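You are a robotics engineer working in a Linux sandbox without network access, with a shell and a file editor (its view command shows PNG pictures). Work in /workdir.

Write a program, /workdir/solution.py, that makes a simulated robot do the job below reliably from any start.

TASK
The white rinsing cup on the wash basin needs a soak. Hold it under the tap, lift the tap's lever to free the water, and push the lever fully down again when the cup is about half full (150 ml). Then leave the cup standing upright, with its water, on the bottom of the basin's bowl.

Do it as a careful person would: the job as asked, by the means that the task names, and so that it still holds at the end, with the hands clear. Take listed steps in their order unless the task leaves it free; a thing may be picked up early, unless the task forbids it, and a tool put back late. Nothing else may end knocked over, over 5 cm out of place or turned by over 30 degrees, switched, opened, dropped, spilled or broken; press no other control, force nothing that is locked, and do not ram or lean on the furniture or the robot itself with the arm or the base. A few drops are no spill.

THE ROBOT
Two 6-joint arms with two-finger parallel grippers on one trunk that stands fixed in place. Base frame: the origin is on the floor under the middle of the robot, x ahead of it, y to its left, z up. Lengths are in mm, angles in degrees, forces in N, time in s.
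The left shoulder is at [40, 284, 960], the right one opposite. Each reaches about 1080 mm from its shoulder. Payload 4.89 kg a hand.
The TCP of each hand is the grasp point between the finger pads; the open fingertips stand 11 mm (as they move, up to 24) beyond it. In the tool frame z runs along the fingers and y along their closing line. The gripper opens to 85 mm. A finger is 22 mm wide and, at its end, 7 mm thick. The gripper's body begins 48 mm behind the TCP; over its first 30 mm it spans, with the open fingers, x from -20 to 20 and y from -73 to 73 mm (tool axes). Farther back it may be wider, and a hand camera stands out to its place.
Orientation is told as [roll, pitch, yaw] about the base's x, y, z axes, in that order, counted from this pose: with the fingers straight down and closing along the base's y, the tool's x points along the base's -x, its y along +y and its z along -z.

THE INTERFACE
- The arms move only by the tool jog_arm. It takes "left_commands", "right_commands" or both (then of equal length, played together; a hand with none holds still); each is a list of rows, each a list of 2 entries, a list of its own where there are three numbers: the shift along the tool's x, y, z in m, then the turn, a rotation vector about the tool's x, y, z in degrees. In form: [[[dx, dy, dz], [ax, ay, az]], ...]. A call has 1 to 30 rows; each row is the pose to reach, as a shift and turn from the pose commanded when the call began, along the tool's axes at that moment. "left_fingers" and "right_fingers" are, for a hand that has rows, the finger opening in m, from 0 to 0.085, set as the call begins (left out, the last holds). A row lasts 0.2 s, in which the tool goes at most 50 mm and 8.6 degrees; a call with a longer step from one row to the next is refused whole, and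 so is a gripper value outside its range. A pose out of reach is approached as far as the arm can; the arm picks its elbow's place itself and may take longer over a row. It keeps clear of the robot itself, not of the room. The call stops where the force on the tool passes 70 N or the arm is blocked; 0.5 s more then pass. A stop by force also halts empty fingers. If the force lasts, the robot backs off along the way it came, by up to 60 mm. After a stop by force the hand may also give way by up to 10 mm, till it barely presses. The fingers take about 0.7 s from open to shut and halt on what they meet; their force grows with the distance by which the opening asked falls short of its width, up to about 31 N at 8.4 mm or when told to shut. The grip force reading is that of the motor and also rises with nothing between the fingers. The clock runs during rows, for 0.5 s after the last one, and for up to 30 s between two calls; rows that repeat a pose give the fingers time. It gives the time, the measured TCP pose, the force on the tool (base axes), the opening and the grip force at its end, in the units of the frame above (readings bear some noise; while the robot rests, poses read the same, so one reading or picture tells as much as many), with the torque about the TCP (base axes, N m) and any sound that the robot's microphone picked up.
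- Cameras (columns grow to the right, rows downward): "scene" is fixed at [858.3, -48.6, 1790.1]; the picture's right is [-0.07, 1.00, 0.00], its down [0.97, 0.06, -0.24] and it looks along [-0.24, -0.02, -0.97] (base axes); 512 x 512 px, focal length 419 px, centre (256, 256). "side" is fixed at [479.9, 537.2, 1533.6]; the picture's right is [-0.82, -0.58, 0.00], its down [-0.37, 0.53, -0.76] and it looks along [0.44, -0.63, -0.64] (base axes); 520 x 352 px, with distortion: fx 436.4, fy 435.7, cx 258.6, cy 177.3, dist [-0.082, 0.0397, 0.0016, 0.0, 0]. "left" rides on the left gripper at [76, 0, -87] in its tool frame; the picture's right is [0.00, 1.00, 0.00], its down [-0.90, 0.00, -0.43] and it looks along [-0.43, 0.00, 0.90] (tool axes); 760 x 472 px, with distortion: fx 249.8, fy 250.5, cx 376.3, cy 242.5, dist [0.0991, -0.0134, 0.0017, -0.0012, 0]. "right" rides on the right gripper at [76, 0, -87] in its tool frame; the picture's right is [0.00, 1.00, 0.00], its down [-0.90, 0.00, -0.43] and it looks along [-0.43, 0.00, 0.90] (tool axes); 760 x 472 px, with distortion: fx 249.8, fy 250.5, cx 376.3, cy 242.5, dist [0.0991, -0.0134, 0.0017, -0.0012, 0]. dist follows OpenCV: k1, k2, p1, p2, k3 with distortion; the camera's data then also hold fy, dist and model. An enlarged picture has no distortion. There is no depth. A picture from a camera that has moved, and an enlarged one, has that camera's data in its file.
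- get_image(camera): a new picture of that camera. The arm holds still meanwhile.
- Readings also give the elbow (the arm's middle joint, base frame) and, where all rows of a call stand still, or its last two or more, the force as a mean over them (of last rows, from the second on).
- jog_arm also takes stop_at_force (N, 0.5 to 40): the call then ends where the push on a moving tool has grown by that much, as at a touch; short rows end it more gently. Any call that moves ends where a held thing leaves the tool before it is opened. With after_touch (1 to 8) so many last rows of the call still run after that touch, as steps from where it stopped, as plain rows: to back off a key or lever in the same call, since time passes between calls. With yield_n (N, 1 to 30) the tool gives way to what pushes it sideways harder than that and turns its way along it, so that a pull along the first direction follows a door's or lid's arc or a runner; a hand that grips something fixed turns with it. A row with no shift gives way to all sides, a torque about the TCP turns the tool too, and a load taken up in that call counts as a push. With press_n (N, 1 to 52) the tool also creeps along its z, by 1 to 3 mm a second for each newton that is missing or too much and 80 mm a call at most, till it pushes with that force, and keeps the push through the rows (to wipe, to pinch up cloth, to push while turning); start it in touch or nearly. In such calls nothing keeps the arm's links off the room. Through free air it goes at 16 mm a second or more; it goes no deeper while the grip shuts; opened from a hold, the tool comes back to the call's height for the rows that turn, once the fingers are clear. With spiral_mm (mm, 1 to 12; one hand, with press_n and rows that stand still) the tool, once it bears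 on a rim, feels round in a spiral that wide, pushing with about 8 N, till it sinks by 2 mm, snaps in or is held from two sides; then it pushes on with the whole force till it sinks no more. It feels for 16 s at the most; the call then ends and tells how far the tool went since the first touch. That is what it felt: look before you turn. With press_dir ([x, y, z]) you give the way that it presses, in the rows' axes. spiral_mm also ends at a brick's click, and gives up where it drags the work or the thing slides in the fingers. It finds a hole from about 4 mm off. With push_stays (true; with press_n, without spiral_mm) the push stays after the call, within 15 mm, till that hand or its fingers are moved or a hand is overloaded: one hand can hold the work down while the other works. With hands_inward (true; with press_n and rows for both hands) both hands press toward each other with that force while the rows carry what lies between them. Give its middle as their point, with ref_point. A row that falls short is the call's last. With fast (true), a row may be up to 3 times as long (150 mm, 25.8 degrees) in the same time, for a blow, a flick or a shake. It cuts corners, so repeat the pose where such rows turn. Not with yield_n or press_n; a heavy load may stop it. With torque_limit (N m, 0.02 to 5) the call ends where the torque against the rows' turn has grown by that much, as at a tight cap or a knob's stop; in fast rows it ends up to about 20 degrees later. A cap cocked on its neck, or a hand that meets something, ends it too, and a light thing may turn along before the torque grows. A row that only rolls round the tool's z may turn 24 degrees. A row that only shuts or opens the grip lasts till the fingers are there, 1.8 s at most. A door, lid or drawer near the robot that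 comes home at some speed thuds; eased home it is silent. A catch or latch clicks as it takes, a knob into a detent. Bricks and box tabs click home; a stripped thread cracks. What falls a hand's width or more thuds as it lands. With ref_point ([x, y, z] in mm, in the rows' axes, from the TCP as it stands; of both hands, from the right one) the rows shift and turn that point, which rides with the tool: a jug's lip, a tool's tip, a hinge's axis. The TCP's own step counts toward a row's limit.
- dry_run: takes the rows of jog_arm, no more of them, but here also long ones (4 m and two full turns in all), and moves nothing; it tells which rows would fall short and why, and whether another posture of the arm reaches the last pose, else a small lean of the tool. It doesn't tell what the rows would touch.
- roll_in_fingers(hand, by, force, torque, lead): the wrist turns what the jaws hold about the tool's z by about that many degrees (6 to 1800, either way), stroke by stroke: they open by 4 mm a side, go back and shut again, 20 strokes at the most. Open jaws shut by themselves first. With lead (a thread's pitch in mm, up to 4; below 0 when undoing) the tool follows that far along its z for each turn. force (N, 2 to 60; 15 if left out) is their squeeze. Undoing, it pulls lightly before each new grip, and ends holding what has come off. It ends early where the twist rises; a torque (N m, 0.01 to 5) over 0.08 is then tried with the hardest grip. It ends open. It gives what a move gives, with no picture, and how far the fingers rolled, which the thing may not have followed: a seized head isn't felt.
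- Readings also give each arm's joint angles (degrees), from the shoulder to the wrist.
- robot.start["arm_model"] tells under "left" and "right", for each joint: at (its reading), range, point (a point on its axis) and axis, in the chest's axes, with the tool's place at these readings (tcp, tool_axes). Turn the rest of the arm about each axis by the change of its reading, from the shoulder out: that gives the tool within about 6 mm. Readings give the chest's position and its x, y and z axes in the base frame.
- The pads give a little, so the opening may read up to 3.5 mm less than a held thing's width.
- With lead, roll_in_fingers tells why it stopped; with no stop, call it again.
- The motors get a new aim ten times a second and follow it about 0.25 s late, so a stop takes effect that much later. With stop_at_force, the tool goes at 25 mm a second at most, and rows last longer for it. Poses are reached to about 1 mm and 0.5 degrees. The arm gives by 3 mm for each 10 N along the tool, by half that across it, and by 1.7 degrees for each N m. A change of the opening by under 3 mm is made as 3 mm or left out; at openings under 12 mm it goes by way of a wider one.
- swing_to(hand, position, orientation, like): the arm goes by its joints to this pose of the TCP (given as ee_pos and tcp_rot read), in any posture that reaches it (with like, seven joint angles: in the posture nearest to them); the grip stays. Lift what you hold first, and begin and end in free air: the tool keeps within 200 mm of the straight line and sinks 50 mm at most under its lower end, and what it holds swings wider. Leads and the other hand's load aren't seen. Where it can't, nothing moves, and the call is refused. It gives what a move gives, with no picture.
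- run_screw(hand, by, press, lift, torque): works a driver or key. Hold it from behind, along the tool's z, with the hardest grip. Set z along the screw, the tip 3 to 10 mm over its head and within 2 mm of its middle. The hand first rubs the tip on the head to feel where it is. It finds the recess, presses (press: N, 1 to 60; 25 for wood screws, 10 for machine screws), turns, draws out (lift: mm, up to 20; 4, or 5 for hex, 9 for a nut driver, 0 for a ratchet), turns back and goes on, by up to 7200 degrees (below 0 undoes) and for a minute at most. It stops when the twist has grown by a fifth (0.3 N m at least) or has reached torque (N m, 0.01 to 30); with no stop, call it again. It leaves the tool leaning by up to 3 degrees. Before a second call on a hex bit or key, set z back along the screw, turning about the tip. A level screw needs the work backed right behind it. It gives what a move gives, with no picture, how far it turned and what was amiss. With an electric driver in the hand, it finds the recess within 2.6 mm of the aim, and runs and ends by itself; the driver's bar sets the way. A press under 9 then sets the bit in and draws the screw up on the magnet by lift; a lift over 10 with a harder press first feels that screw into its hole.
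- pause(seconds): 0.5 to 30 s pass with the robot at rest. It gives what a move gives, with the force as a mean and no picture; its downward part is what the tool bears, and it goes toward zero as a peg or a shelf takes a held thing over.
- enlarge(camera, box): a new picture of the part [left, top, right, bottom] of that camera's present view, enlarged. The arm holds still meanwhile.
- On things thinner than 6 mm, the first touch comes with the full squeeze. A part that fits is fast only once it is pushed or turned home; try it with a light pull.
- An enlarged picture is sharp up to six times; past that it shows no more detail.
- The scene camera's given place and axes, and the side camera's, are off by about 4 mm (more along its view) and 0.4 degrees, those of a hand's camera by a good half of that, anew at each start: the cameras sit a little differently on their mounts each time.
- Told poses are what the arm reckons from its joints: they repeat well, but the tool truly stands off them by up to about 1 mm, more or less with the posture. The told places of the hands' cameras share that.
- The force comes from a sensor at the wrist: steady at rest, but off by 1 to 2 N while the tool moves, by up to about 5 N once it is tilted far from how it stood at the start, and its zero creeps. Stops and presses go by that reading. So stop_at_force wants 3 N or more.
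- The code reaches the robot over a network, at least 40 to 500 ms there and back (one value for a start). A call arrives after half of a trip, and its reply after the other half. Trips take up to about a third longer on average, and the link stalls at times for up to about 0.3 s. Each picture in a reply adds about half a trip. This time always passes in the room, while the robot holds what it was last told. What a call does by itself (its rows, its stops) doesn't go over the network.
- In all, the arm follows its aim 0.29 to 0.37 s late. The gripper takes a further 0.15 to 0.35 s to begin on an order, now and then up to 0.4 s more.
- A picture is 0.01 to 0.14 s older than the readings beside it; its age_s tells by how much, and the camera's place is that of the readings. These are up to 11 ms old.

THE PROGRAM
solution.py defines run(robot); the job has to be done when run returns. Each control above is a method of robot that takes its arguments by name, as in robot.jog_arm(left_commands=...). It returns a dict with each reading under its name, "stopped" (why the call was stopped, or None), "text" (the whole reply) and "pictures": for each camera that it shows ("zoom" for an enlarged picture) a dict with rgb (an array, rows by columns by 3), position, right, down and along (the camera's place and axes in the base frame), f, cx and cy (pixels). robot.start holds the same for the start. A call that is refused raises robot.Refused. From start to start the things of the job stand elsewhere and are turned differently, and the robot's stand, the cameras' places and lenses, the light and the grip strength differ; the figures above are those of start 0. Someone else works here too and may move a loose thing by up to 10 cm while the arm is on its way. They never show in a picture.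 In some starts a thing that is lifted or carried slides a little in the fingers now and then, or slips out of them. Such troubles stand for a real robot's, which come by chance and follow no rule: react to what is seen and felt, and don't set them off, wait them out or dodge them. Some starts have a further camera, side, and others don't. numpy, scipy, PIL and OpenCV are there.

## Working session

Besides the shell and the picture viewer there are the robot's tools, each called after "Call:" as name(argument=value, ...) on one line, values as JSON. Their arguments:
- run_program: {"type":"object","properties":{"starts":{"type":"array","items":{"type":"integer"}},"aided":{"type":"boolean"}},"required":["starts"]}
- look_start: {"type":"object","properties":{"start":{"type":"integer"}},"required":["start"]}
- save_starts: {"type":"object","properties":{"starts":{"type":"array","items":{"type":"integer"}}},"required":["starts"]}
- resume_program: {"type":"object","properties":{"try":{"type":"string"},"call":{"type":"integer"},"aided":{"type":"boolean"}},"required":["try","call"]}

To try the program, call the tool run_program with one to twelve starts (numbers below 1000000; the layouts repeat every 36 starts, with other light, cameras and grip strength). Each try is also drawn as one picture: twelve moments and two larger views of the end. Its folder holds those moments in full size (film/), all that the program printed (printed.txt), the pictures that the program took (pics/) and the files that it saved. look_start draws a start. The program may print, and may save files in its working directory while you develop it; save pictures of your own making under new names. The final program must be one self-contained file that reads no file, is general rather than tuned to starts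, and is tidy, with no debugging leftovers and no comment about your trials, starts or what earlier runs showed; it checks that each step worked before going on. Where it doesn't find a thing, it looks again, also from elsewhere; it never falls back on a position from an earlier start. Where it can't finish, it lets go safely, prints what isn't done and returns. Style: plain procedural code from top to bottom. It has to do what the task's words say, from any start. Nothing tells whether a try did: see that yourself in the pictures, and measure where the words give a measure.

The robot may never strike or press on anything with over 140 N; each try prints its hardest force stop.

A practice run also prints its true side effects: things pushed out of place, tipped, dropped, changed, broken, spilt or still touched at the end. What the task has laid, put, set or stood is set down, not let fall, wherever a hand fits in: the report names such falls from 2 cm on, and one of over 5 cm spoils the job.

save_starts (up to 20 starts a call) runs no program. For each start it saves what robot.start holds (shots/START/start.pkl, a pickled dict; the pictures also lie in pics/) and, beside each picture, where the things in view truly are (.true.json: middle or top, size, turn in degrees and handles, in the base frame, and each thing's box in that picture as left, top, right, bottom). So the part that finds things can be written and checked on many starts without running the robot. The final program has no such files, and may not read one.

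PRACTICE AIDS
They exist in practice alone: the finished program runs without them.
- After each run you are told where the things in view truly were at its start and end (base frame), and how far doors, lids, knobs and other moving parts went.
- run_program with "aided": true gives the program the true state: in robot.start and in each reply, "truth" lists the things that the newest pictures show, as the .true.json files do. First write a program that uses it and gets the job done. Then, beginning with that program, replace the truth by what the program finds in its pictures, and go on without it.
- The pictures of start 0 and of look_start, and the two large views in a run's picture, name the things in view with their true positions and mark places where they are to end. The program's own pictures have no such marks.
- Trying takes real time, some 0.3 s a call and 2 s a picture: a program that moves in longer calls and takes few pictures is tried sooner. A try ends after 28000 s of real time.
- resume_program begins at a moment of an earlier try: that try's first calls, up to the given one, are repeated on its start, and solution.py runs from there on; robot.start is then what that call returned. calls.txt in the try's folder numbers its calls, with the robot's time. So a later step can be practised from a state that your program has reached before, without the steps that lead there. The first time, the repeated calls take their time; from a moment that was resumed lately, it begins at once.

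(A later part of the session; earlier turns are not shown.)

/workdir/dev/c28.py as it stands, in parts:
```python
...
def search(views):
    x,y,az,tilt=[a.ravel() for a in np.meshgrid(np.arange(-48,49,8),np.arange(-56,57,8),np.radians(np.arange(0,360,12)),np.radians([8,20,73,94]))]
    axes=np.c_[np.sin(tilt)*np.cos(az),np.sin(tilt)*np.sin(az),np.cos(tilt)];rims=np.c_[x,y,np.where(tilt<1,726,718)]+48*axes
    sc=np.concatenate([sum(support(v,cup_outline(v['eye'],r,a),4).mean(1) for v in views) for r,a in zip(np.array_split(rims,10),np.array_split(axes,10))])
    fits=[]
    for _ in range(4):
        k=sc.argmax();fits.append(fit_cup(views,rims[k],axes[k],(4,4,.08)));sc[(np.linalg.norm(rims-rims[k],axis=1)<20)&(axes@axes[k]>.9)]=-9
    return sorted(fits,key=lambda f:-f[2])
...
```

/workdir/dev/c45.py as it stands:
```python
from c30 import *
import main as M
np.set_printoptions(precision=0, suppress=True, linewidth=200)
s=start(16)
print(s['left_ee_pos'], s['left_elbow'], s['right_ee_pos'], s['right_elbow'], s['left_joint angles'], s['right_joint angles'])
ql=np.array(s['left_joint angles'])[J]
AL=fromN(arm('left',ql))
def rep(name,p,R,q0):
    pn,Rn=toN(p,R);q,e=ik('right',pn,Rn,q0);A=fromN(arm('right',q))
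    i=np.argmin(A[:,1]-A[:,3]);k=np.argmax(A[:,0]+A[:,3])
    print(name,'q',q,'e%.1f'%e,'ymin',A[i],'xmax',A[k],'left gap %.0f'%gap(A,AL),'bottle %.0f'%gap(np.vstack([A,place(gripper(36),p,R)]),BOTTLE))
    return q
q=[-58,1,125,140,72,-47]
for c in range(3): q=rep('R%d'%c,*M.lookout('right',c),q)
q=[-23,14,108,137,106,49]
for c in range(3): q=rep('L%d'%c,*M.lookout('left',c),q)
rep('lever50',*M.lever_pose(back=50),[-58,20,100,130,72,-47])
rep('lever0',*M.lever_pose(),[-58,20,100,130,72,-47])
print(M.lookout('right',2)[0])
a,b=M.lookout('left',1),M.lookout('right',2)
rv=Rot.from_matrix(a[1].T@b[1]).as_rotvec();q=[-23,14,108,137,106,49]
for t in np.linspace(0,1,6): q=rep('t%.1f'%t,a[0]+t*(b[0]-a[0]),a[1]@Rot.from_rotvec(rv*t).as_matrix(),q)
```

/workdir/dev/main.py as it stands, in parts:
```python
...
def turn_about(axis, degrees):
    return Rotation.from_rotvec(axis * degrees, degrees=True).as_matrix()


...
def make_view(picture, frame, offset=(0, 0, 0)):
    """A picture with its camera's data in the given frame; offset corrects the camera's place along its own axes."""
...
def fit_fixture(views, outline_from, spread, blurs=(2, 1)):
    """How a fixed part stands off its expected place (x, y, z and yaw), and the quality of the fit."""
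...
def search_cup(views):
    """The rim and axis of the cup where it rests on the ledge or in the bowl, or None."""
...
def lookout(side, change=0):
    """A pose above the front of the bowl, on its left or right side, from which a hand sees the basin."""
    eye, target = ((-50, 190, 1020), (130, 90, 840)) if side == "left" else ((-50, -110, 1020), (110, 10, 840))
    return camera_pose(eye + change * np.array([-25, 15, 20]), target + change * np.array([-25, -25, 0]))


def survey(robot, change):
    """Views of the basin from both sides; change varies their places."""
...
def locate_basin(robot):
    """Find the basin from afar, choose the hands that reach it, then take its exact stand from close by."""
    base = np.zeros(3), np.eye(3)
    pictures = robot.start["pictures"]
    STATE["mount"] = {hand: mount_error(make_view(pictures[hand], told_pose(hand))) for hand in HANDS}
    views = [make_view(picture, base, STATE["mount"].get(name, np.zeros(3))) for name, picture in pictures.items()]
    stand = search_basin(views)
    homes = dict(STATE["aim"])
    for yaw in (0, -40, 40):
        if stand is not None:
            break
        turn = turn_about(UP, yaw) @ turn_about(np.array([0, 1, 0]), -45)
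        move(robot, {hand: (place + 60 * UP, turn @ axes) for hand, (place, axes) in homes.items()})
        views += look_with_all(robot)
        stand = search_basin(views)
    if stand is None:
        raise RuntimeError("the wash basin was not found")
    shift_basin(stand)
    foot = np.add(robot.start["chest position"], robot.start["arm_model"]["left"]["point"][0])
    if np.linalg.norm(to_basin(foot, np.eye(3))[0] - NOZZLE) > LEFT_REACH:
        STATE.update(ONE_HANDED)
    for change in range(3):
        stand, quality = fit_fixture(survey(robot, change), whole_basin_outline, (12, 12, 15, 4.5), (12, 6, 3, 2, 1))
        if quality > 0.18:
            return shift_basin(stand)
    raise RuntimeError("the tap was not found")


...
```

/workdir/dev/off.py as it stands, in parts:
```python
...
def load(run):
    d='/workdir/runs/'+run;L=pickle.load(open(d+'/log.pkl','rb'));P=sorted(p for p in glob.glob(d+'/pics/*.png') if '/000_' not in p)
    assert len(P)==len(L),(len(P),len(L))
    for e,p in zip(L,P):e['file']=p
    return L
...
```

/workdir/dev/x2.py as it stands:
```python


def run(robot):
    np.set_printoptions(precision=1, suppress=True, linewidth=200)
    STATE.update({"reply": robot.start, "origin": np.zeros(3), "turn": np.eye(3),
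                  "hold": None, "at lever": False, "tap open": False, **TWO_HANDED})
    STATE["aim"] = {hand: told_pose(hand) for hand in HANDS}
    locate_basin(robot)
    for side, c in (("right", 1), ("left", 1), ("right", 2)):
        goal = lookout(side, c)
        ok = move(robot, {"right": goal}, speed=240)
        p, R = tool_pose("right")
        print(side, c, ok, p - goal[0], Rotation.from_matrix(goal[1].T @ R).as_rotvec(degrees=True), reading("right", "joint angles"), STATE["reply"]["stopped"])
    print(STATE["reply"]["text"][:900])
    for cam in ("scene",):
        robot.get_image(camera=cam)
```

Call:
run_program(starts=[52,16], aided=true)

```text
start 52: the program ran to its end; ended at 20 s after 8 calls; force stops 0; side effects: none; picture: runs/029_start52/film.png
truly, at the start (base frame, mm): rinsing cup middle [678.0, -706.0, 868.0], turned -82.0 degrees; wash basin top [501.0, -638.0, 677.0], turned -135.0 degrees
truly, at the end (base frame, mm): rinsing cup middle [678.0, -706.0, 868.0], turned -82.0 degrees; wash basin top [501.0, -638.0, 677.0], turned -135.0 degrees; basin tap lever middle [637.0, -755.0, 914.0], turned to -0.0 degrees (shut 0.0, open 26.0); face wash bottle pump middle [504.0, -881.0, 1048.0], slid to -0.0 (shut 0.0, open 14.0); basin tap heat collar middle [633.0, -764.0, 889.0], turned to -0.0 degrees (shut -45.0, open 45.0); face wash bottle middle [510.0, -883.0, 920.0], turned -103.0 degrees; foot spray can cap middle [75.0, -607.0, 745.0], turned -115.0 degrees
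truly, parts that move: basin tap lever turns from 0 (shut) to 26 (open) degrees: -0 at the start, -0 to -0 on the way, -0 at the end; basin tap heat collar turns from -45 (shut) to 45 (open) degrees: -0 at the start, -0 to -0 on the way, -0 at the end; face wash bottle pump slides from 0 (shut) to 14 (open) mm: -0 at the start, -0 to -0 on the way, -0 at the end
right 1 True [0.3 0.4 0.6] [ 0.  -0.1  0.1] [-55.5, -1.6, 0.0, 124.0, 134.6, 79.2, -36.3] None
left 1 True [-0.3  0.5  0.4] [-0.1 -0.1 -0.3] [-20.3, 10.3, 0.0, 109.4, 130.9, 109.1, 59.8] None
right 2 True [-0.1  0.8  0.6] [-0.  -0.1 -0.2] [-54.1, -4.5, 0.0, 123.1, 128.2, 84.5, -23.3] None
time: 19.2
left_ee_pos: [329.7, 305.4, 956.1]
left_tcp_rot: [-1.1, 0.3, 0.0]
left_contact_force: [-0.1, 0.1, -0.1]
left_wrist_torque: [-0.03, -0.01, 0.0]
left_width: 85.1
left_grip_force: 0.1
left_joint angles: [0.2, -28.4, 0.0, 137.4, 108.9, 90.2, 0.2]
left_elbow: [-142.0, 414.1, 1333.9]
right_ee_pos: [453.5, -671.5, 989.4]
right_tcp_rot: [0.0, -11.5, -30.2]
right_contact_force: [0.7, 0.2, -0.1]
right_wrist_torque: [-0.03, 0.08, -0.02]
right_width: 85.1
right_grip_force: 0.0
right_joint angles: [-54.1, -4.5, 0.0, 123.1, 128.2, 84.5, -23.3]
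right_elbow: [46.2, -388.9, 1384.0]
right joints allow a turn about the tool's z of: [190.0, -150.0]
chest position: [2.3, 19.8, 959.7]
chest axes: [[1.0, -0.0001, -0.0027], [0.0, 0.9997, -0.0229], [0.0027, 0.0229, 0.9997]]

start 16: the program ran to its end; ended at 19 s after 8 calls; force stops 0; side effects: none; picture: runs/029_start16/film.png
truly, at the start (base frame, mm): rinsing cup middle [678.0, -706.0, 868.0], turned -82.0 degrees; wash basin top [501.0, -638.0, 677.0], turned -135.0 degrees
truly, at the end (base frame, mm): rinsing cup middle [678.0, -706.0, 868.0], turned -82.0 degrees; wash basin top [501.0, -638.0, 677.0], turned -135.0 degrees; basin tap lever middle [637.0, -755.0, 914.0], turned to -0.0 degrees (shut 0.0, open 26.0); face wash bottle pump middle [504.0, -881.0, 1048.0], slid to -0.0 (shut 0.0, open 14.0); basin tap heat collar middle [633.0, -764.0, 889.0], turned to -0.0 degrees (shut -45.0, open 45.0); face wash bottle middle [510.0, -883.0, 920.0], turned -103.0 degrees; foot spray can cap middle [75.0, -607.0, 745.0], turned -115.0 degrees
truly, parts that move: basin tap lever turns from 0 (shut) to 26 (open) degrees: -0 at the start, -0 to -0 on the way, -0 at the end; basin tap heat collar turns from -45 (shut) to 45 (open) degrees: -0 at the start, -0 to -0 on the way, -0 at the end; face wash bottle pump slides from 0 (shut) to 14 (open) mm: -0 at the start, -0 to -0 on the way, -0 at the end
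right 1 True [-0.4  0.2  0.3] [-0.2  0.   0.2] [-55.7, -2.1, 0.0, 124.4, 134.3, 79.2, -35.9] None
left 1 True [-0.1  0.8 -0.1] [-0.   0.  -0.1] [-20.2, 10.3, 0.0, 109.4, 130.5, 109.2, 60.7] None
right 2 False [-0.2  1.2  0.7] [ 0.1 -0.2  0.1] [-54.1, -5.0, 0.0, 123.5, 128.2, 84.7, -22.5] stopped in row 10 (right hand): the arm was blocked; the commanded pose is now the measured one
time: 18.4
left_ee_pos: [330.0, 305.3, 955.9]
left_tcp_rot: [-1.5, 0.4, 0.0]
left_contact_force: [0.2, -0.4, 0.1]
left_wrist_torque: [0.07, 0.05, -0.01]
left_width: 85.3
left_grip_force: 0.1
left_joint angles: [-0.1, -28.5, 0.0, 137.4, 108.7, 89.8, -0.1]
left_elbow: [-143.0, 413.0, 1334.2]
right_ee_pos: [451.2, -669.5, 990.1]
right_tcp_rot: [-0.1, -11.6, -31.0]
right_contact_force: [0.1, 1.0, -0.4]
right_wrist_torque: [-0.15, 0.0, -0.03]
right_width: 85.3
right_grip_force: 0.1
right_joint angles: [-54.1, -5.0, 0.0, 123.5, 128.2, 84.7, -22.5]
right_elbow: [44.1, -386.1, 1382.9]
right joints allow a turn about the tool's z of: [190.0, -150.0]
chest position: [2.4, 19.9, 959.9]
chest axes: [[1.0, -0.0001, -0.0027], [0.0, 0.9997, -0.0229], [0.0027, 0.0229, 0.9997]]
stops so far: 1
stopped in row 10 (right hand): the arm was blocked; the commanded pose is now the measured one
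```

```bash
cd /workdir; cp dev/main.py solution.py; ls runs/029_start16/pics runs/029_start16/film; python3 - <<'E'
from PIL import Image
import glob
a=Image.open(sorted(glob.glob('runs/029_start16/pics/*scene.png'))[-1]); b=Image.open(sorted(glob.glob('runs/029_start16/film/*'))[-1]) 
print(a.size,b.size)
W=Image.new('RGB',(1400,800)); W.paste(a.resize((int(a.width*800/a.height),800))if a.width<=a.height else a.resize((800,int(a.height*800/a.width))),(0,0)); W.paste(b.resize((int(b.width*800/b.height),800)),(800,0)); W.save('v/blk.png')
E
```

```text
runs/029_start16/film:
00_0s.png
01_0s.png
02_6s.png
03_6s.png
04_12s.png
05_12s.png
06_18s.png
07_18s.png
08_18s.png
09_18s.png
10_19s.png
11_19s.png

runs/029_start16/pics:
000_left.json
000_left.png
000_right.json
000_right.png
000_scene.json
000_scene.png
000_side.json
000_side.png
003_right.json
003_right.png
005_right.json
005_right.png
011_scene.json
011_scene.png
(512, 512) (640, 400)
```

View /workdir/v/blk.png

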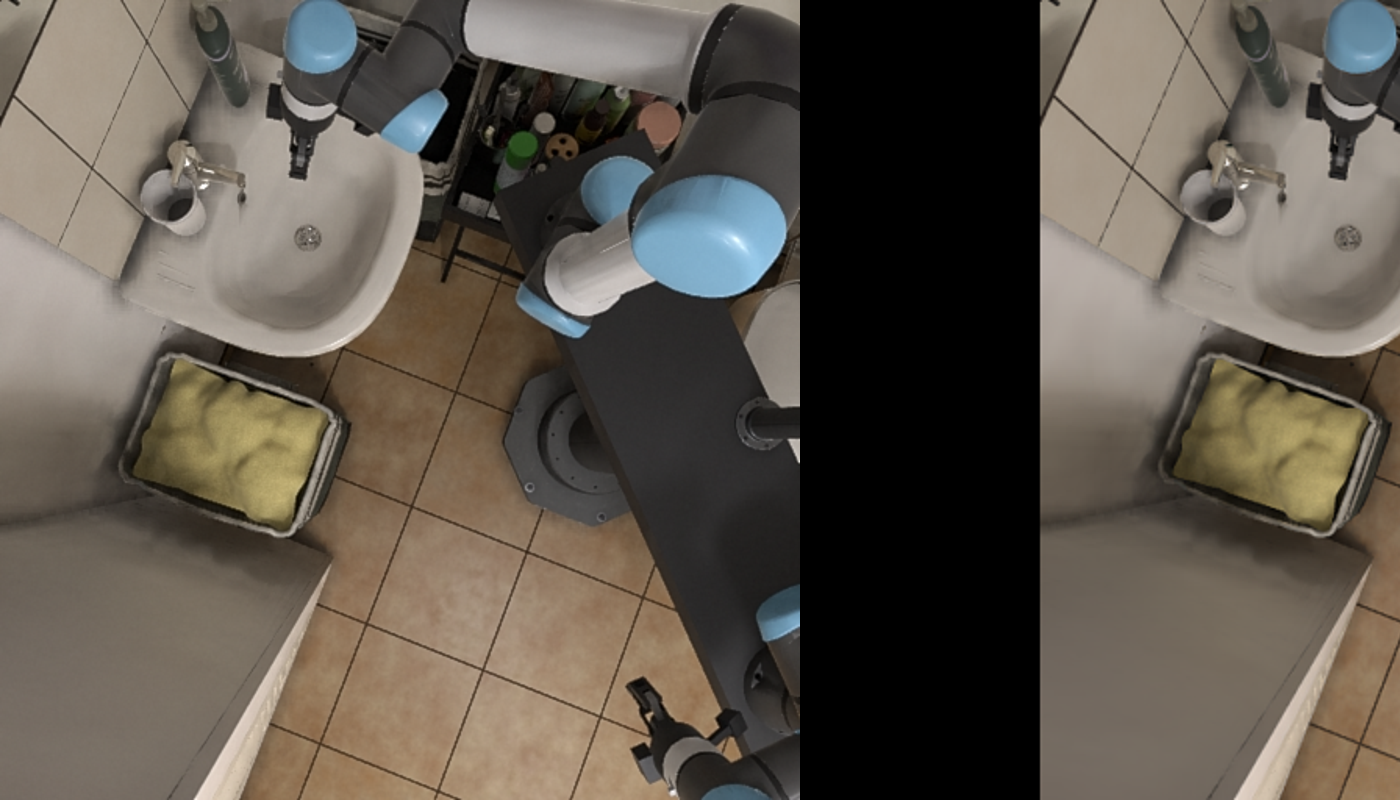

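```bash
cd /workdir/dev; python3 - <<'E'
s=open('main.py').read()
old="eye + change * np.array([-25, 15, 20]), target + change * np.array([-25, -25, 0])"
new="eye + change * np.array([-15, 15, 15]), target + change * np.array([-20, -20, 0])"
assert s.count(old)==1
open('main.py','w').write(s.replace(old,new))
s=open('x2.py').read()
s=s.replace('(("right", 1), ("left", 1), ("right", 2))','(("right", 1), ("left", 1), ("right", 2), ("left", 2))')
s=s[:s.index('    locate_basin(robot)')]+'''    locate_basin(robot)
    for c in (1, 2, 0):
        views = survey(robot, c)
        print(c, search_cup(views), fit_fixture(views, whole_basin_outline, (12, 12, 15, 4.5), (12, 6, 3, 2, 1)))
'''
open('x2.py','w').write(s)
E
python3 c45.py | sed -n 4,9p; cat main.py x2.py > ../solution.py
```

```text
R0 q [-58.   1. 125. 140.  72. -48.] e0.0 ymin [-169. -225. 1169.   42.] xmax [ -13.  -83. 1108.   39.] left gap 530 bottle 100
R1 q [-55.  -0. 123. 135.  79. -38.] e0.0 ymin [-162. -209. 1185.   42.] xmax [ -17.  -69. 1118.   39.] left gap 524 bottle 114
R2 q [-53.  -1. 122. 130.  84. -26.] e0.0 ymin [-157. -198. 1202.   42.] xmax [ -21.  -61. 1127.   39.] left gap 519 bottle 131
L0 q [-23.  14. 109. 138. 107.  49.] e0.0 ymin [-391.  -89. 1382.   58.] xmax [ -11.  168. 1108.   39.] left gap 467 bottle 267
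L1 q [-21.  12. 108. 131. 109.  60.] e0.0 ymin [-407.  -93. 1385.   58.] xmax [ -29.  178. 1123.   39.] left gap 465 bottle 286
L2 q [-19.  10. 107. 124. 111.  70.] e0.0 ymin [-422.  -96. 1388.   58.] xmax [ -49.  189. 1138.   39.] left gap 463 bottle 306
```

Call:
run_program(starts=[16,52,88,3,9], aided=true)

```text
start 16: the program ran to its end; ended at 31 s after 16 calls; force stops 0; side effects: none; picture: runs/030_start16/film.png
truly, at the start (base frame, mm): rinsing cup middle [678.0, -706.0, 868.0], turned -82.0 degrees; wash basin top [501.0, -638.0, 677.0], turned -135.0 degrees
truly, at the end (base frame, mm): rinsing cup middle [678.0, -706.0, 868.0], turned -82.0 degrees; wash basin top [501.0, -638.0, 677.0], turned -135.0 degrees; basin tap lever middle [637.0, -755.0, 914.0], turned to -0.0 degrees (shut 0.0, open 26.0); basin tap heat collar middle [633.0, -764.0, 889.0], turned to -0.0 degrees (shut -45.0, open 45.0); face wash bottle middle [510.0, -883.0, 920.0], turned -103.0 degrees; face wash bottle pump middle [504.0, -881.0, 1048.0], slid to -0.0 (shut 0.0, open 14.0)
truly, parts that move: basin tap lever turns from 0 (shut) to 26 (open) degrees: -0 at the start, -0 to -0 on the way, -0 at the end; basin tap heat collar turns from -45 (shut) to 45 (open) degrees: -0 at the start, -0 to -0 on the way, -0 at the end; face wash bottle pump slides from 0 (shut) to 14 (open) mm: -0 at the start, -0 to -0 on the way, -0 at the end
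1 (array([175.4,  76.1, 914.2]), array([ 0., -0.,  1.])) (array([ 0.3, -0. , -0.4, -0.2]), np.float64(0.2928609482602518))
2 (array([175.2,  75.8, 913.4]), array([ 0., -0.,  1.])) (array([ 0.6, -0.1, -0.8, -0.3]), np.float64(0.30003082086763483))
0 (array([175.1,  76.4, 914.2]), array([ 0., -0.,  1.])) (array([-0.2,  0.4,  0. , -0.3]), np.float64(0.2698910115386748))

start 52: the program ran to its end; ended at 34 s after 16 calls; force stops 0; side effects: none; picture: runs/030_start52/film.png
truly, at the start (base frame, mm): rinsing cup middle [678.0, -706.0, 868.0], turned -82.0 degrees; wash basin top [501.0, -638.0, 677.0], turned -135.0 degrees
truly, at the end (base frame, mm): rinsing cup middle [678.0, -706.0, 868.0], turned -82.0 degrees; wash basin top [501.0, -638.0, 677.0], turned -135.0 degrees; basin tap lever middle [637.0, -755.0, 914.0], turned to -0.0 degrees (shut 0.0, open 26.0); basin tap heat collar middle [633.0, -764.0, 889.0], turned to -0.0 degrees (shut -45.0, open 45.0); face wash bottle middle [510.0, -883.0, 920.0], turned -103.0 degrees; face wash bottle pump middle [504.0, -881.0, 1048.0], slid to -0.0 (shut 0.0, open 14.0)
truly, parts that move: basin tap lever turns from 0 (shut) to 26 (open) degrees: -0 at the start, -0 to -0 on the way, -0 at the end; basin tap heat collar turns from -45 (shut) to 45 (open) degrees: -0 at the start, -0 to -0 on the way, -0 at the end; face wash bottle pump slides from 0 (shut) to 14 (open) mm: -0 at the start, -0 to -0 on the way, -0 at the end
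1 (array([174.6,  77.1, 915.9]), array([ 0., -0.,  1.])) (array([-0.2,  0. , -0. , -0.1]), np.float64(0.282327944869031))
2 (array([174.5,  76.8, 915.8]), array([ 0., -0.,  1.])) (array([-0.5,  0.8,  0.6, -0.2]), np.float64(0.30671077699948424))
0 (array([174.6,  76.6, 916.9]), array([-0.,  0.,  1.])) (array([-0. ,  0.1,  0.1, -0. ]), np.float64(0.26766316755807995))

start 88: the program ran to its end; ended at 33 s after 16 calls; force stops 0; side effects: none; picture: runs/030_start88/film.png
truly, at the start (base frame, mm): rinsing cup middle [678.0, -706.0, 868.0], turned -82.0 degrees; wash basin top [501.0, -638.0, 677.0], turned -135.0 degrees; hair oil spray spray button middle [63.0, -555.0, 759.0], slid to -0.0 (shut 0.0, open 5.0)
truly, at the end (base frame, mm): rinsing cup middle [678.0, -706.0, 868.0], turned -82.0 degrees; wash basin top [501.0, -638.0, 677.0], turned -135.0 degrees; basin tap lever middle [637.0, -755.0, 914.0], turned to -0.0 degrees (shut 0.0, open 26.0); basin tap heat collar middle [633.0, -764.0, 889.0], turned to -0.0 degrees (shut -45.0, open 45.0); face wash bottle middle [510.0, -883.0, 920.0], turned -103.0 degrees; face wash bottle pump middle [504.0, -881.0, 1048.0], slid to -0.0 (shut 0.0, open 14.0)
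truly, parts that move: hair oil spray spray button slides from 0 (shut) to 5 (open) mm: -0 at the start, -0 to -0 on the way, -0 at the end; basin tap lever turns from 0 (shut) to 26 (open) degrees: -0 at the start, -0 to -0 on the way, -0 at the end; basin tap heat collar turns from -45 (shut) to 45 (open) degrees: -0 at the start, -0 to -0 on the way, -0 at the end; face wash bottle pump slides from 0 (shut) to 14 (open) mm: -0 at the start, -0 to -0 on the way, -0 at the end
1 (array([174. ,  77.1, 914.8]), array([ 0., -0.,  1.])) (array([-0.1, -0. , -0.6, -0. ]), np.float64(0.3299593944901783))
2 (array([173.6,  76.9, 914.8]), array([ 0., -0.,  1.])) (array([ 0. ,  0.5, -0.3, -0.1]), np.float64(0.33570918291454593))
0 (array([173.2,  76.7, 915.3]), array([ 0., -0.,  1.])) (array([-0. , -0.1, -0.3,  0. ]), np.float64(0.31070005343602025))

start 3: the program ran to its end; ended at 15 s after 12 calls; force stops 0; side effects: none; picture: runs/030_start3/film.png
truly, at the start (base frame, mm): rinsing cup middle [984.0, -71.0, 868.0], turned -90.0 degrees; wash basin top [805.0, -147.0, 677.0], turned -90.0 degrees; hair oil spray spray button middle [438.0, -399.0, 759.0], slid to -0.0 (shut 0.0, open 5.0); foot spray can cap middle [483.0, -427.0, 745.0], turned -70.0 degrees
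truly, at the end (base frame, mm): rinsing cup middle [984.0, -71.0, 868.0], turned -90.0 degrees; wash basin top [805.0, -147.0, 677.0], turned -90.0 degrees; basin tap lever middle [985.0, -133.0, 914.0], turned to 0.6 degrees (shut 0.0, open 26.0); basin tap heat collar middle [988.0, -143.0, 889.0], turned to -0.1 degrees (shut -45.0, open 45.0); face wash bottle middle [986.0, -314.0, 920.0], turned -58.0 degrees; face wash bottle pump middle [980.0, -317.0, 1048.0], slid to -0.0 (shut 0.0, open 14.0)
truly, parts that move: hair oil spray spray button slides from 0 (shut) to 5 (open) mm: -0 at the start, -0 to -0 on the way, -0 at the end; basin tap lever turns from 0 (shut) to 26 (open) degrees: 0.6 at the start, 0.6 to 0.6 on the way, 0.6 at the end; basin tap heat collar turns from -45 (shut) to 45 (open) degrees: -0.1 at the start, -0.1 to -0.1 on the way, -0.1 at the end; face wash bottle pump slides from 0 (shut) to 14 (open) mm: -0 at the start, -0 to -0 on the way, -0 at the end
1 (array([180.1,  74.8, 915.1]), array([ 0., -0.,  1.])) (array([-0.7,  0.7,  0.3, -0.2]), np.float64(0.22088104099227737))
2 (array([179.7,  74.6, 915. ]), array([ 0., -0.,  1.])) (array([-0.7,  0.8,  0.8, -0.4]), np.float64(0.221672076358264))
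0 (array([179.6,  75.2, 915.1]), array([ 0., -0.,  1.])) (array([-1. ,  0.9, -0.4, -0.3]), np.float64(0.2196882773858028))

start 9: the program ran to its end; ended at 13 s after 12 calls; force stops 0; side effects: none; picture: runs/030_start9/film.png
truly, at the start (base frame, mm): rinsing cup middle [995.0, 77.0, 868.0], turned 96.0 degrees; wash basin top [805.0, -97.0, 677.0], turned -90.0 degrees; foot spray can cap middle [483.0, -377.0, 745.0], turned -70.0 degrees; hair oil spray spray button middle [437.0, -349.0, 759.0], slid to -0.0 (shut 0.0, open 5.0); face wash bottle pump middle [980.0, -267.0, 1048.0], slid to -0.0 (shut 0.0, open 14.0); face wash bottle middle [986.0, -264.0, 920.0], turned -58.0 degrees; face mist bottle spray button middle [545.0, -512.0, 724.0], slid to -0.0 (shut 0.0, open 5.0); body spray can cap middle [410.0, -384.0, 713.0], turned 105.0 degrees; toothbrush middle [545.0, -402.0, 664.0], turned 165.0 degrees; toothbrush middle [565.0, -426.0, 664.0], turned 94.0 degrees; talc spray can cap middle [461.0, -459.0, 696.0], turned -90.0 degrees; toothbrush middle [514.0, -414.0, 664.0], turned -123.0 degrees; toothbrush middle [548.0, -454.0, 664.0], turned 22.0 degrees; toothbrush middle [516.0, -446.0, 664.0], turned -50.0 degrees
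truly, at the end (base frame, mm): rinsing cup middle [995.0, 77.0, 868.0], turned 96.0 degrees; wash basin top [805.0, -97.0, 677.0], turned -90.0 degrees; basin tap lever middle [985.0, -84.0, 914.0], turned to -0.0 degrees (shut 0.0, open 26.0); basin tap heat collar middle [988.0, -93.0, 889.0], turned to 0.0 degrees (shut -45.0, open 45.0); face wash bottle middle [986.0, -264.0, 920.0], turned -58.0 degrees; face wash bottle pump middle [980.0, -267.0, 1048.0], slid to -0.0 (shut 0.0, open 14.0)
truly, parts that move: hair oil spray spray button slides from 0 (shut) to 5 (open) mm: -0 at the start, -0 to -0 on the way, -0 at the end; face wash bottle pump slides from 0 (shut) to 14 (open) mm: -0 at the start, -0 to -0 on the way, -0 at the end; face mist bottle spray button slides from 0 (shut) to 5 (open) mm: -0 at the start, -0 to -0 on the way, -0 at the end; basin tap lever turns from 0 (shut) to 26 (open) degrees: -0 at the start, -0 to -0 on the way, -0 at the end; basin tap heat collar turns from -45 (shut) to 45 (open) degrees: 0 at the start, 0 to 0 on the way, 0 at the end
1 (array([188.5, 173.7, 916.3]), array([-0.,  0.,  1.])) (array([ 0.3, -0.4, -0.1,  0.1]), np.float64(0.33680807369293647))
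2 (array([189.2, 173.8, 915.3]), array([-0.,  0.,  1.])) (array([ 0.4, -0.6, -0.4,  0.1]), np.float64(0.31651665019086156))
0 (array([189.6, 174.1, 916.3]), array([-0.,  0.,  1.])) (array([ 0.3,  0. , -0.6,  0. ]), np.float64(0.33694257773127945))
```

```bash
cd /workdir; cp dev/main.py solution.py
python3 - <<'E'
import glob,re,numpy as np
rows=[]
for f in sorted(glob.glob('runs/0*/debug.txt')):
    t=open(f).read()
    for m in re.finditer(r'whole_basin_outline \[(.*?)\] q ([\d.]+)',t):
        rows.append((float(m.group(2)),f,m.group(1)))
rows.sort()
print(len(rows)); 
for r in rows[:12]: print(r)
print(np.percentile([r[0] for r in rows],[5,25,50,75,95]))
E
grep -ln "whole_basin_outline" dev/c*.py
```

```text
101
(0.21, 'runs/014_start3/debug.txt', '-3.04 -3.31 -4.82  1.08')
(0.21, 'runs/016_start3/debug.txt', '-3.94 -3.19 -4.56  0.94')
(0.21, 'runs/027_start3/debug.txt', '-3.08 -3.07 -4.85  0.96')
(0.23, 'runs/023_start232/debug.txt', ' -5.97  -0.43 -11.03  -0.07')
(0.24, 'runs/023_start196/debug.txt', ' 0.05  1.44 -1.43  0.94')
(0.25, 'runs/015_start23/debug.txt', '-3.41 -2.45 -6.4   0.41')
(0.25, 'runs/024_start160/debug.txt', ' 2.78 -2.09 -5.33 -2.45')
(0.25, 'runs/024_start232/debug.txt', ' -5.85  -0.39 -10.88  -0.18')
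(0.26, 'runs/019_start127/debug.txt', '-0.82  3.5  -1.71 -1.16')
(0.26, 'runs/023_start160/debug.txt', ' 2.79 -2.08 -5.37 -2.45')
(0.26, 'runs/024_start196/debug.txt', ' 0.18  1.57 -1.46  0.89')
(0.27, 'runs/015_start24/debug.txt', '-0.96 -1.38  0.49  0.46')
[0.25 0.28 0.3  0.32 0.34]
dev/c40.py
dev/c43.py
```

```bash
cd /workdir/dev; cat off.py | head -40; cat > c46.py <<'E'
import glob,sys,numpy as np
from off import *
import main as M
from multiprocessing import Pool
np.set_printoptions(precision=2,suppress=True,linewidth=200)
def job(run):
    L=load(run); es=[e for e in L if e['step']=='locate_basin'][-2:]
    fin=[e for e in L if e['step']=='find_cup'][0]['frame']
    out=[];rng=np.random.default_rng(1)
    for k in range(10):
        a=rng.uniform(0,6.3);d=0 if k==0 else rng.uniform(30,70)
        o=fin[0]+d*np.array([np.cos(a),np.sin(a),0]);R=fin[1]@M.turn_about(M.UP,0 if k==0 else rng.normal()*8)
        views=[M.make_view(e['pic'],(o,R),e['off']) for e in es]
        s,q=M.fit_fixture(views,M.whole_basin_outline,(12,12,15,4.5),(12,6,3,2,1))
        err=np.linalg.norm(o+R@s[:3]-fin[0]); out.append((k,err,q))
    return out
if __name__=='__main__':
    runs=[r.split('/')[-2] for r in sorted(glob.glob('../runs/019*/log.pkl')+glob.glob('../runs/024*/log.pkl')+glob.glob('../runs/027*/log.pkl'))]
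    with Pool(6) as p: R=np.array(sum(p.map(job,runs),[]))
    print('true', np.sort(R[R[:,0]==0,2])[:8])
    for lo,hi in((3,6),(6,12),(12,25),(25,500)):
        m=(R[:,1]>lo)&(R[:,1]<=hi); print(lo,hi,m.sum(),np.sort(R[m,2])[::-1][:10])
E
timeout 550 python3 c46.py
```

```text
"""offline helpers for runs made with main.py+wrap.py"""
import pickle,glob,time,numpy as np,cv2,sys
from PIL import Image
from geo import montage
import main as M
from main import *
np.set_printoptions(precision=2,suppress=True,linewidth=170)
def load(run):
    d='/workdir/runs/'+run;L=pickle.load(open(d+'/log.pkl','rb'));P=sorted(p for p in glob.glob(d+'/pics/*.png') if '/000_' not in p)
    assert len(P)==len(L),(len(P),len(L))
    for e,p in zip(L,P):e['file']=p
    return L
def vw(e):
    return make_view(dict(e['pic'],rgb=np.array(Image.open(e['file']).convert('RGB'))),e['frame'],e['off'])
def th(e,name): return next((t for t in e['truth'] or [] if t['name']==name),None)
def tcup(e):
    c=th(e,'rinsing cup');return (np.array(c['centre'])-e['frame'][0])@e['frame'][1],c['tilt']
def tool(e,h=None):
    h=h or STATE.get('holder','left')
    STATE.update(reply=e['r'],origin=e['frame'][0],turn=e['frame'][1]);return tool_pose(h)
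def held(e):
    p,R=tool(e);return p+R@e['hold'][0],R@e['hold'][1]
def draw(view,outlines,box=None,s=2,edges=False,gamma=.7):
    im=(255*(view['rgb']/255.)**gamma).astype(np.uint8)
    if edges: im=np.dstack([np.clip(255-255*np.linalg.norm(edge_field(view['rgb']),axis=2),0,255).astype(np.uint8)]*3)
    if box is None: box=(0,0,im.shape[1],im.shape[0])
    x0,y0,x1,y1=[int(b) for b in box];x0=max(x0,0);y0=max(y0,0)
    im=cv2.resize(np.ascontiguousarray(im[y0:y1,x0:x1]),None,fx=s,fy=s,interpolation=cv2.INTER_CUBIC if s>1 else cv2.INTER_AREA)
    for k,o in enumerate(outlines):
        u,v=project(view,o[0].reshape(1,-1,3))
        for a,b in zip(u[0],v[0]):
            if abs(a)<3000 and abs(b)<3000: cv2.circle(im,(int(((a-x0+.5)*s-.5)*16),int(((b-y0+.5)*s-.5)*16)),20,[(255,0,0),(0,200,255),(0,255,0),(255,0,255)][k%4],-1,cv2.LINE_AA,4)
    return im
STATE.update(TWO_HANDED)multiprocessing.pool.RemoteTraceback: 
"""
Traceback (most recent call last):
  File "/workdir/dev/c46.py", line 13, in job
    views=[M.make_view(e['pic'],(o,R),e['off']) for e in es]
           ~~~~~~~~~~~^^^^^^^^^^^^^^^^^^^^^^^^^
  File "/workdir/dev/main.py", line 137, in make_view
    eye=(picture["position"] - origin) @ turn + axes @ offset, axes=axes, rgb=picture["rgb"], fields={})
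                                                                              ~~~~~~~^^^^^^^
KeyError: 'rgb'
"""

The above exception was the direct cause of the following exception:

Traceback (most recent call last):
  File "/workdir/dev/c46.py", line 19, in <module>
    with Pool(6) as p: R=np.array(sum(p.map(job,runs),[]))
                                      ~~~~~^^^^^^^^^^
KeyError: 'rgb'
```

```bash
cd /workdir/dev; sed -i "s/views=\[M.make_view(e\['pic'\],(o,R),e\['off'\]) for e in es\]/views=[vw(dict(e,frame=(o,R))) for e in es]/" c46.py; timeout 570 python3 c46.py
```

```text
true [0.22 0.26 0.26 0.26 0.27 0.28 0.28 0.28]
3 6 1 [0.19]
6 12 0 []
12 25 0 []
25 500 34 [0.05 0.05 0.05 0.05 0.05 0.05 0.05 0.05 0.05 0.04]
```

```bash
cd /workdir; sed -i 's/if quality > 0.18:/if quality > 0.13:/' dev/main.py; grep -n "quality >" dev/main.py
python3 - <<'E'
import glob,re,numpy as np,collections
D=collections.defaultdict(list)
for f in sorted(glob.glob('runs/01[4-9]*/debug.txt')+glob.glob('runs/02*/debug.txt')):
    step=None; prev=None
    lines=open(f).read().split('\n')
    for i,l in enumerate(lines):
        if l.startswith('=='): step=l[3:]
        m=re.search(r'fit_cup n(\d) rim \[(.*?)\] tilt ([\d.]+) q ([\d.-]+)',l)
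        if m and step in('find_cup','take_cup'):
            z=float(m.group(2).split()[2])
            m2=re.search(r'fit_cup n(\d) rim \[(.*?)\] tilt ([\d.]+) q ([\d.-]+)',lines[i+1])
            if z>860 and m2: 
                q=sorted([float(m.group(4)),float(m2.group(4))]); D[step+' best'].append((q[1],f[5:-10])); D[step+' other'].append((-q[0],f[5:-10]))
        m=re.search(r'fit_fixture (tap_outline|drain_outline) .* q ([\d.-]+)',l)
        if m: D[m.group(1)].append((float(m.group(2)),f[5:-10]))
for k,v in D.items():
    v.sort(); print(k,len(v),'median',v[len(v)//2][0]); print('   ',v[:22 if 'best' in k else 6])
E
```

```text
278:    return error if quality > 0.4 else np.zeros(3)
348:    return (rim, axis) if quality > 0.28 else None
497:        if quality > 0.13:
621:        STATE["lever shift"] = stand[:3] * (0.5 if quality > 0.25 else 0)
741:    spot = (DRAIN + (stand[:3] if quality > 0.25 else 0)) * (1, 1, 0) + RIM_ON_DRAIN * UP
find_cup best 135 median 0.46
    [(0.13, '027_start16'), (0.15, '026_start0'), (0.17, '027_start9'), (0.18, '027_start124'), (0.18, '027_start9'), (0.19, '026_start6'), (0.19, '026_start7'), (0.19, '027_start16'), (0.19, '027_start52'), (0.19, '027_start9'), (0.2, '026_start0'), (0.2, '026_start6'), (0.21, '026_start7'), (0.21, '026_start7'), (0.21, '026_start8'), (0.21, '027_start16'), (0.21, '027_start52'), (0.22, '026_start0'), (0.22, '026_start8'), (0.22, '026_start8'), (0.22, '027_start88'), (0.22, '027_start88')]
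find_cup other 135 median -0.15
    [(-0.34, '015_start22'), (-0.34, '015_start26'), (-0.31, '015_start27'), (-0.3, '015_start28'), (-0.29, '015_start20'), (-0.26, '015_start21')]
take_cup best 222 median 0.6
    [(0.47, '023_start232'), (0.49, '023_start232'), (0.49, '024_start160'), (0.49, '024_start232'), (0.5, '023_start160'), (0.5, '023_start196'), (0.5, '023_start268'), (0.5, '027_start16'), (0.51, '023_start16'), (0.51, '023_start196'), (0.51, '024_start16'), (0.51, '024_start268'), (0.51, '024_start340'), (0.51, '024_start88'), (0.51, '026_start124'), (0.51, '027_start16'), (0.51, '027_start88'), (0.52, '023_start16'), (0.52, '023_start52'), (0.52, '023_start88'), (0.52, '024_start124'), (0.52, '024_start16')]
take_cup other 222 median 0.0
    [(-0.37, '024_start376'), (-0.36, '023_start52'), (-0.36, '024_start16'), (-0.36, '026_start124'), (-0.36, '026_start52'), (-0.36, '027_start124')]
tap_outline 63 median 0.4
    [(0.3, '026_start16'), (0.31, '026_start52'), (0.31, '026_start88'), (0.34, '017_start111'), (0.35, '014_start15'), (0.36, '015_start21')]
drain_outline 76 median 0.59
    [(0.24, '023_start196'), (0.25, '023_start160'), (0.25, '023_start232'), (0.25, '024_start124'), (0.25, '024_start268'), (0.26, '024_start16')]
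```

```bash
cd /workdir; python3 - <<'E'
import glob,re,numpy as np,collections
v=[];w=[]
for f in sorted(glob.glob('runs/01[4-9]*/debug.txt')+glob.glob('runs/02*/debug.txt')):
    lines=open(f).read().split('\n')
    if '== find_cup' in lines:
        i=lines.index('== find_cup')
        q=[float(re.search(r' q ([\d.-]+)',l).group(1)) for l in lines[i:i+8] if 'fit_cup' in l][:2]
        if q: v.append((max(q),f[5:-10]))
    for l in lines:
        m=re.search(r'fit_fixture drain_outline \[(.*?)\] q ([\d.-]+)',l)
        if m and float(m.group(2))<.45: w.append((float(m.group(2)),m.group(1),f[5:-10],[x for x in lines if x.startswith('#')][-1].split('cup')[-1]))
v.sort();print(len(v),v[:14])
for x in sorted(w): print(x)
E
```

```text
100 [(0.36, '023_start133'), (0.38, '015_start25'), (0.39, '014_start15'), (0.39, '017_start116'), (0.39, '019_start127'), (0.4, '017_start110'), (0.4, '026_start5'), (0.41, '014_start3'), (0.41, '016_start2'), (0.41, '016_start5'), (0.41, '026_start2'), (0.41, '026_start6'), (0.42, '015_start19'), (0.42, '016_start3')]
(0.24, '-1.21  1.17  0.11 -0.04', '023_start196', ' ([-1.4, -1.4, 724.0], 1) lever -0.0 collar 1.2 ')
(0.25, ' 0.   -0.42  0.24 -0.  ', '024_start268', ' ([-1.4, -0.0, 724.0], 1) lever -0.0 collar 1.3 ')
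(0.25, ' 0.07 -0.25  0.07 -0.02', '024_start124', ' ([-1.4, -0.0, 724.0], 1) lever -0.0 collar 1.8 ')
(0.25, '-1.18  1.49  0.09 -0.16', '023_start160', ' ([-0.7, -0.7, 724.0], 1) lever 2.6 collar 0.6 ')
(0.25, '-1.82  1.64  0.2   0.1 ', '023_start232', ' ([-0.7, -3.5, 724.0], 0) lever -0.0 collar 13.8 ')
(0.26, ' 0.23  0.29  0.13 -0.07', '024_start16', ' ([-2.1, 0.7, 724.0], 2) lever -0.0 collar 1.9 ')
(0.26, '-0.78  0.88  0.21 -0.04', '024_start196', ' ([-1.4, -0.0, 724.0], 2) lever -0.0 collar 1.9 ')
(0.27, ' 0.16  0.25  0.16 -0.04', '023_start16', ' ([-2.1, 0.7, 724.0], 2) lever -0.0 collar 6.4 ')
(0.27, '-0.28  1.14  0.26 -0.09', '024_start376', ' ([-1.4, 1.4, 724.0], 2) lever -0.0 collar 1.8 ')
(0.27, '-1.29  1.37  0.28  0.04', '024_start232', ' ([-2.1, -0.7, 724.0], 2) lever -0.0 collar 1.7 ')
(0.28, '-0.36  0.04  0.25  0.02', '023_start268', ' ([-1.4, -0.0, 724.0], 1) lever -0.0 collar 6.3 ')
(0.28, '-0.6  -0.54  0.21 -0.05', '024_start88', ' ([-0.7, 0.7, 724.0], 1) lever -0.0 collar 1.8 ')
(0.28, '-0.79  0.3   0.16 -0.19', '024_start340', ' ([-1.4, -0.0, 724.0], 2) lever -0.0 collar 1.7 ')
(0.29, '-0.2  -0.19  0.06 -0.02', '024_start268', ' ([-1.4, -0.0, 724.0], 1) lever -0.0 collar 1.3 ')
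(0.3, '-0.67 -0.29  0.24  0.01', '023_start88', ' ([-2.1, 0.7, 724.0], 2) lever -0.0 collar 9.2 ')
(0.31, ' 0.38 -0.38  0.37  0.07', '023_start124', ' ([-0.7, -0.7, 724.0], 1) lever -0.0 collar 6.6 ')
(0.31, '-0.84  0.19  0.18 -0.17', '023_start340', ' ([-0.7, -0.7, 724.0], 1) lever -0.0 collar 1.1 ')
(0.31, '-1.35  1.56  0.15  0.13', '024_start160', ' ([-2.1, -0.7, 724.0], 4) lever -0.0 collar 2.4 ')
(0.31, '-1.85  1.83  0.12 -0.02', '023_start52', ' ([-1.4, -1.4, 724.0], 1) lever -0.0 collar 7.7 ')
(0.31, '-2.09  1.99  0.23 -0.14', '024_start52', ' ([-1.4, -1.4, 724.0], 1) lever -0.0 collar 1.7 ')
(0.32, '-0.54  1.36  0.25 -0.08', '024_start304', ' ([-1.4, -1.4, 724.0], 2) lever -0.0 collar 1.1 ')
(0.33, '-1.24  1.37  0.09 -0.17', '024_start412', ' ([-2.1, -0.7, 724.0], 3) lever -0.0 collar 1.5 ')
(0.35, ' 0.18  0.58  0.27 -0.05', '022_start16', ' ([-1.4, -0.0, 724.0], 2) lever -0.0 collar 2.6 ')
```

```bash
cd /workdir; sed -i 's/spot = (DRAIN + (stand\[:3\] if quality > 0.25 else 0))/spot = (DRAIN + (stand[:3] if quality > 0.2 else 0))/' dev/main.py; diff dev/main_v4.py dev/main.py; cp dev/main.py solution.py; cp dev/main.py dev/main_v5.py; python3 -m pyflakes solution.py 2>&1 | head; python3 -c "import ast;ast.parse(open('solution.py').read())"
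```

```text
460c460
<     return camera_pose(eye + change * np.array([-25, 15, 20]), target + change * np.array([-25, -25, 0]))
---
>     return camera_pose(eye + change * np.array([-15, 15, 15]), target + change * np.array([-20, -20, 0]))
497c497
<         if quality > 0.18:
---
>         if quality > 0.13:
741c741
<     spot = (DRAIN + (stand[:3] if quality > 0.25 else 0)) * (1, 1, 0) + RIM_ON_DRAIN * UP
---
>     spot = (DRAIN + (stand[:3] if quality > 0.2 else 0)) * (1, 1, 0) + RIM_ON_DRAIN * UP
python3.13: No module named pyflakes
```

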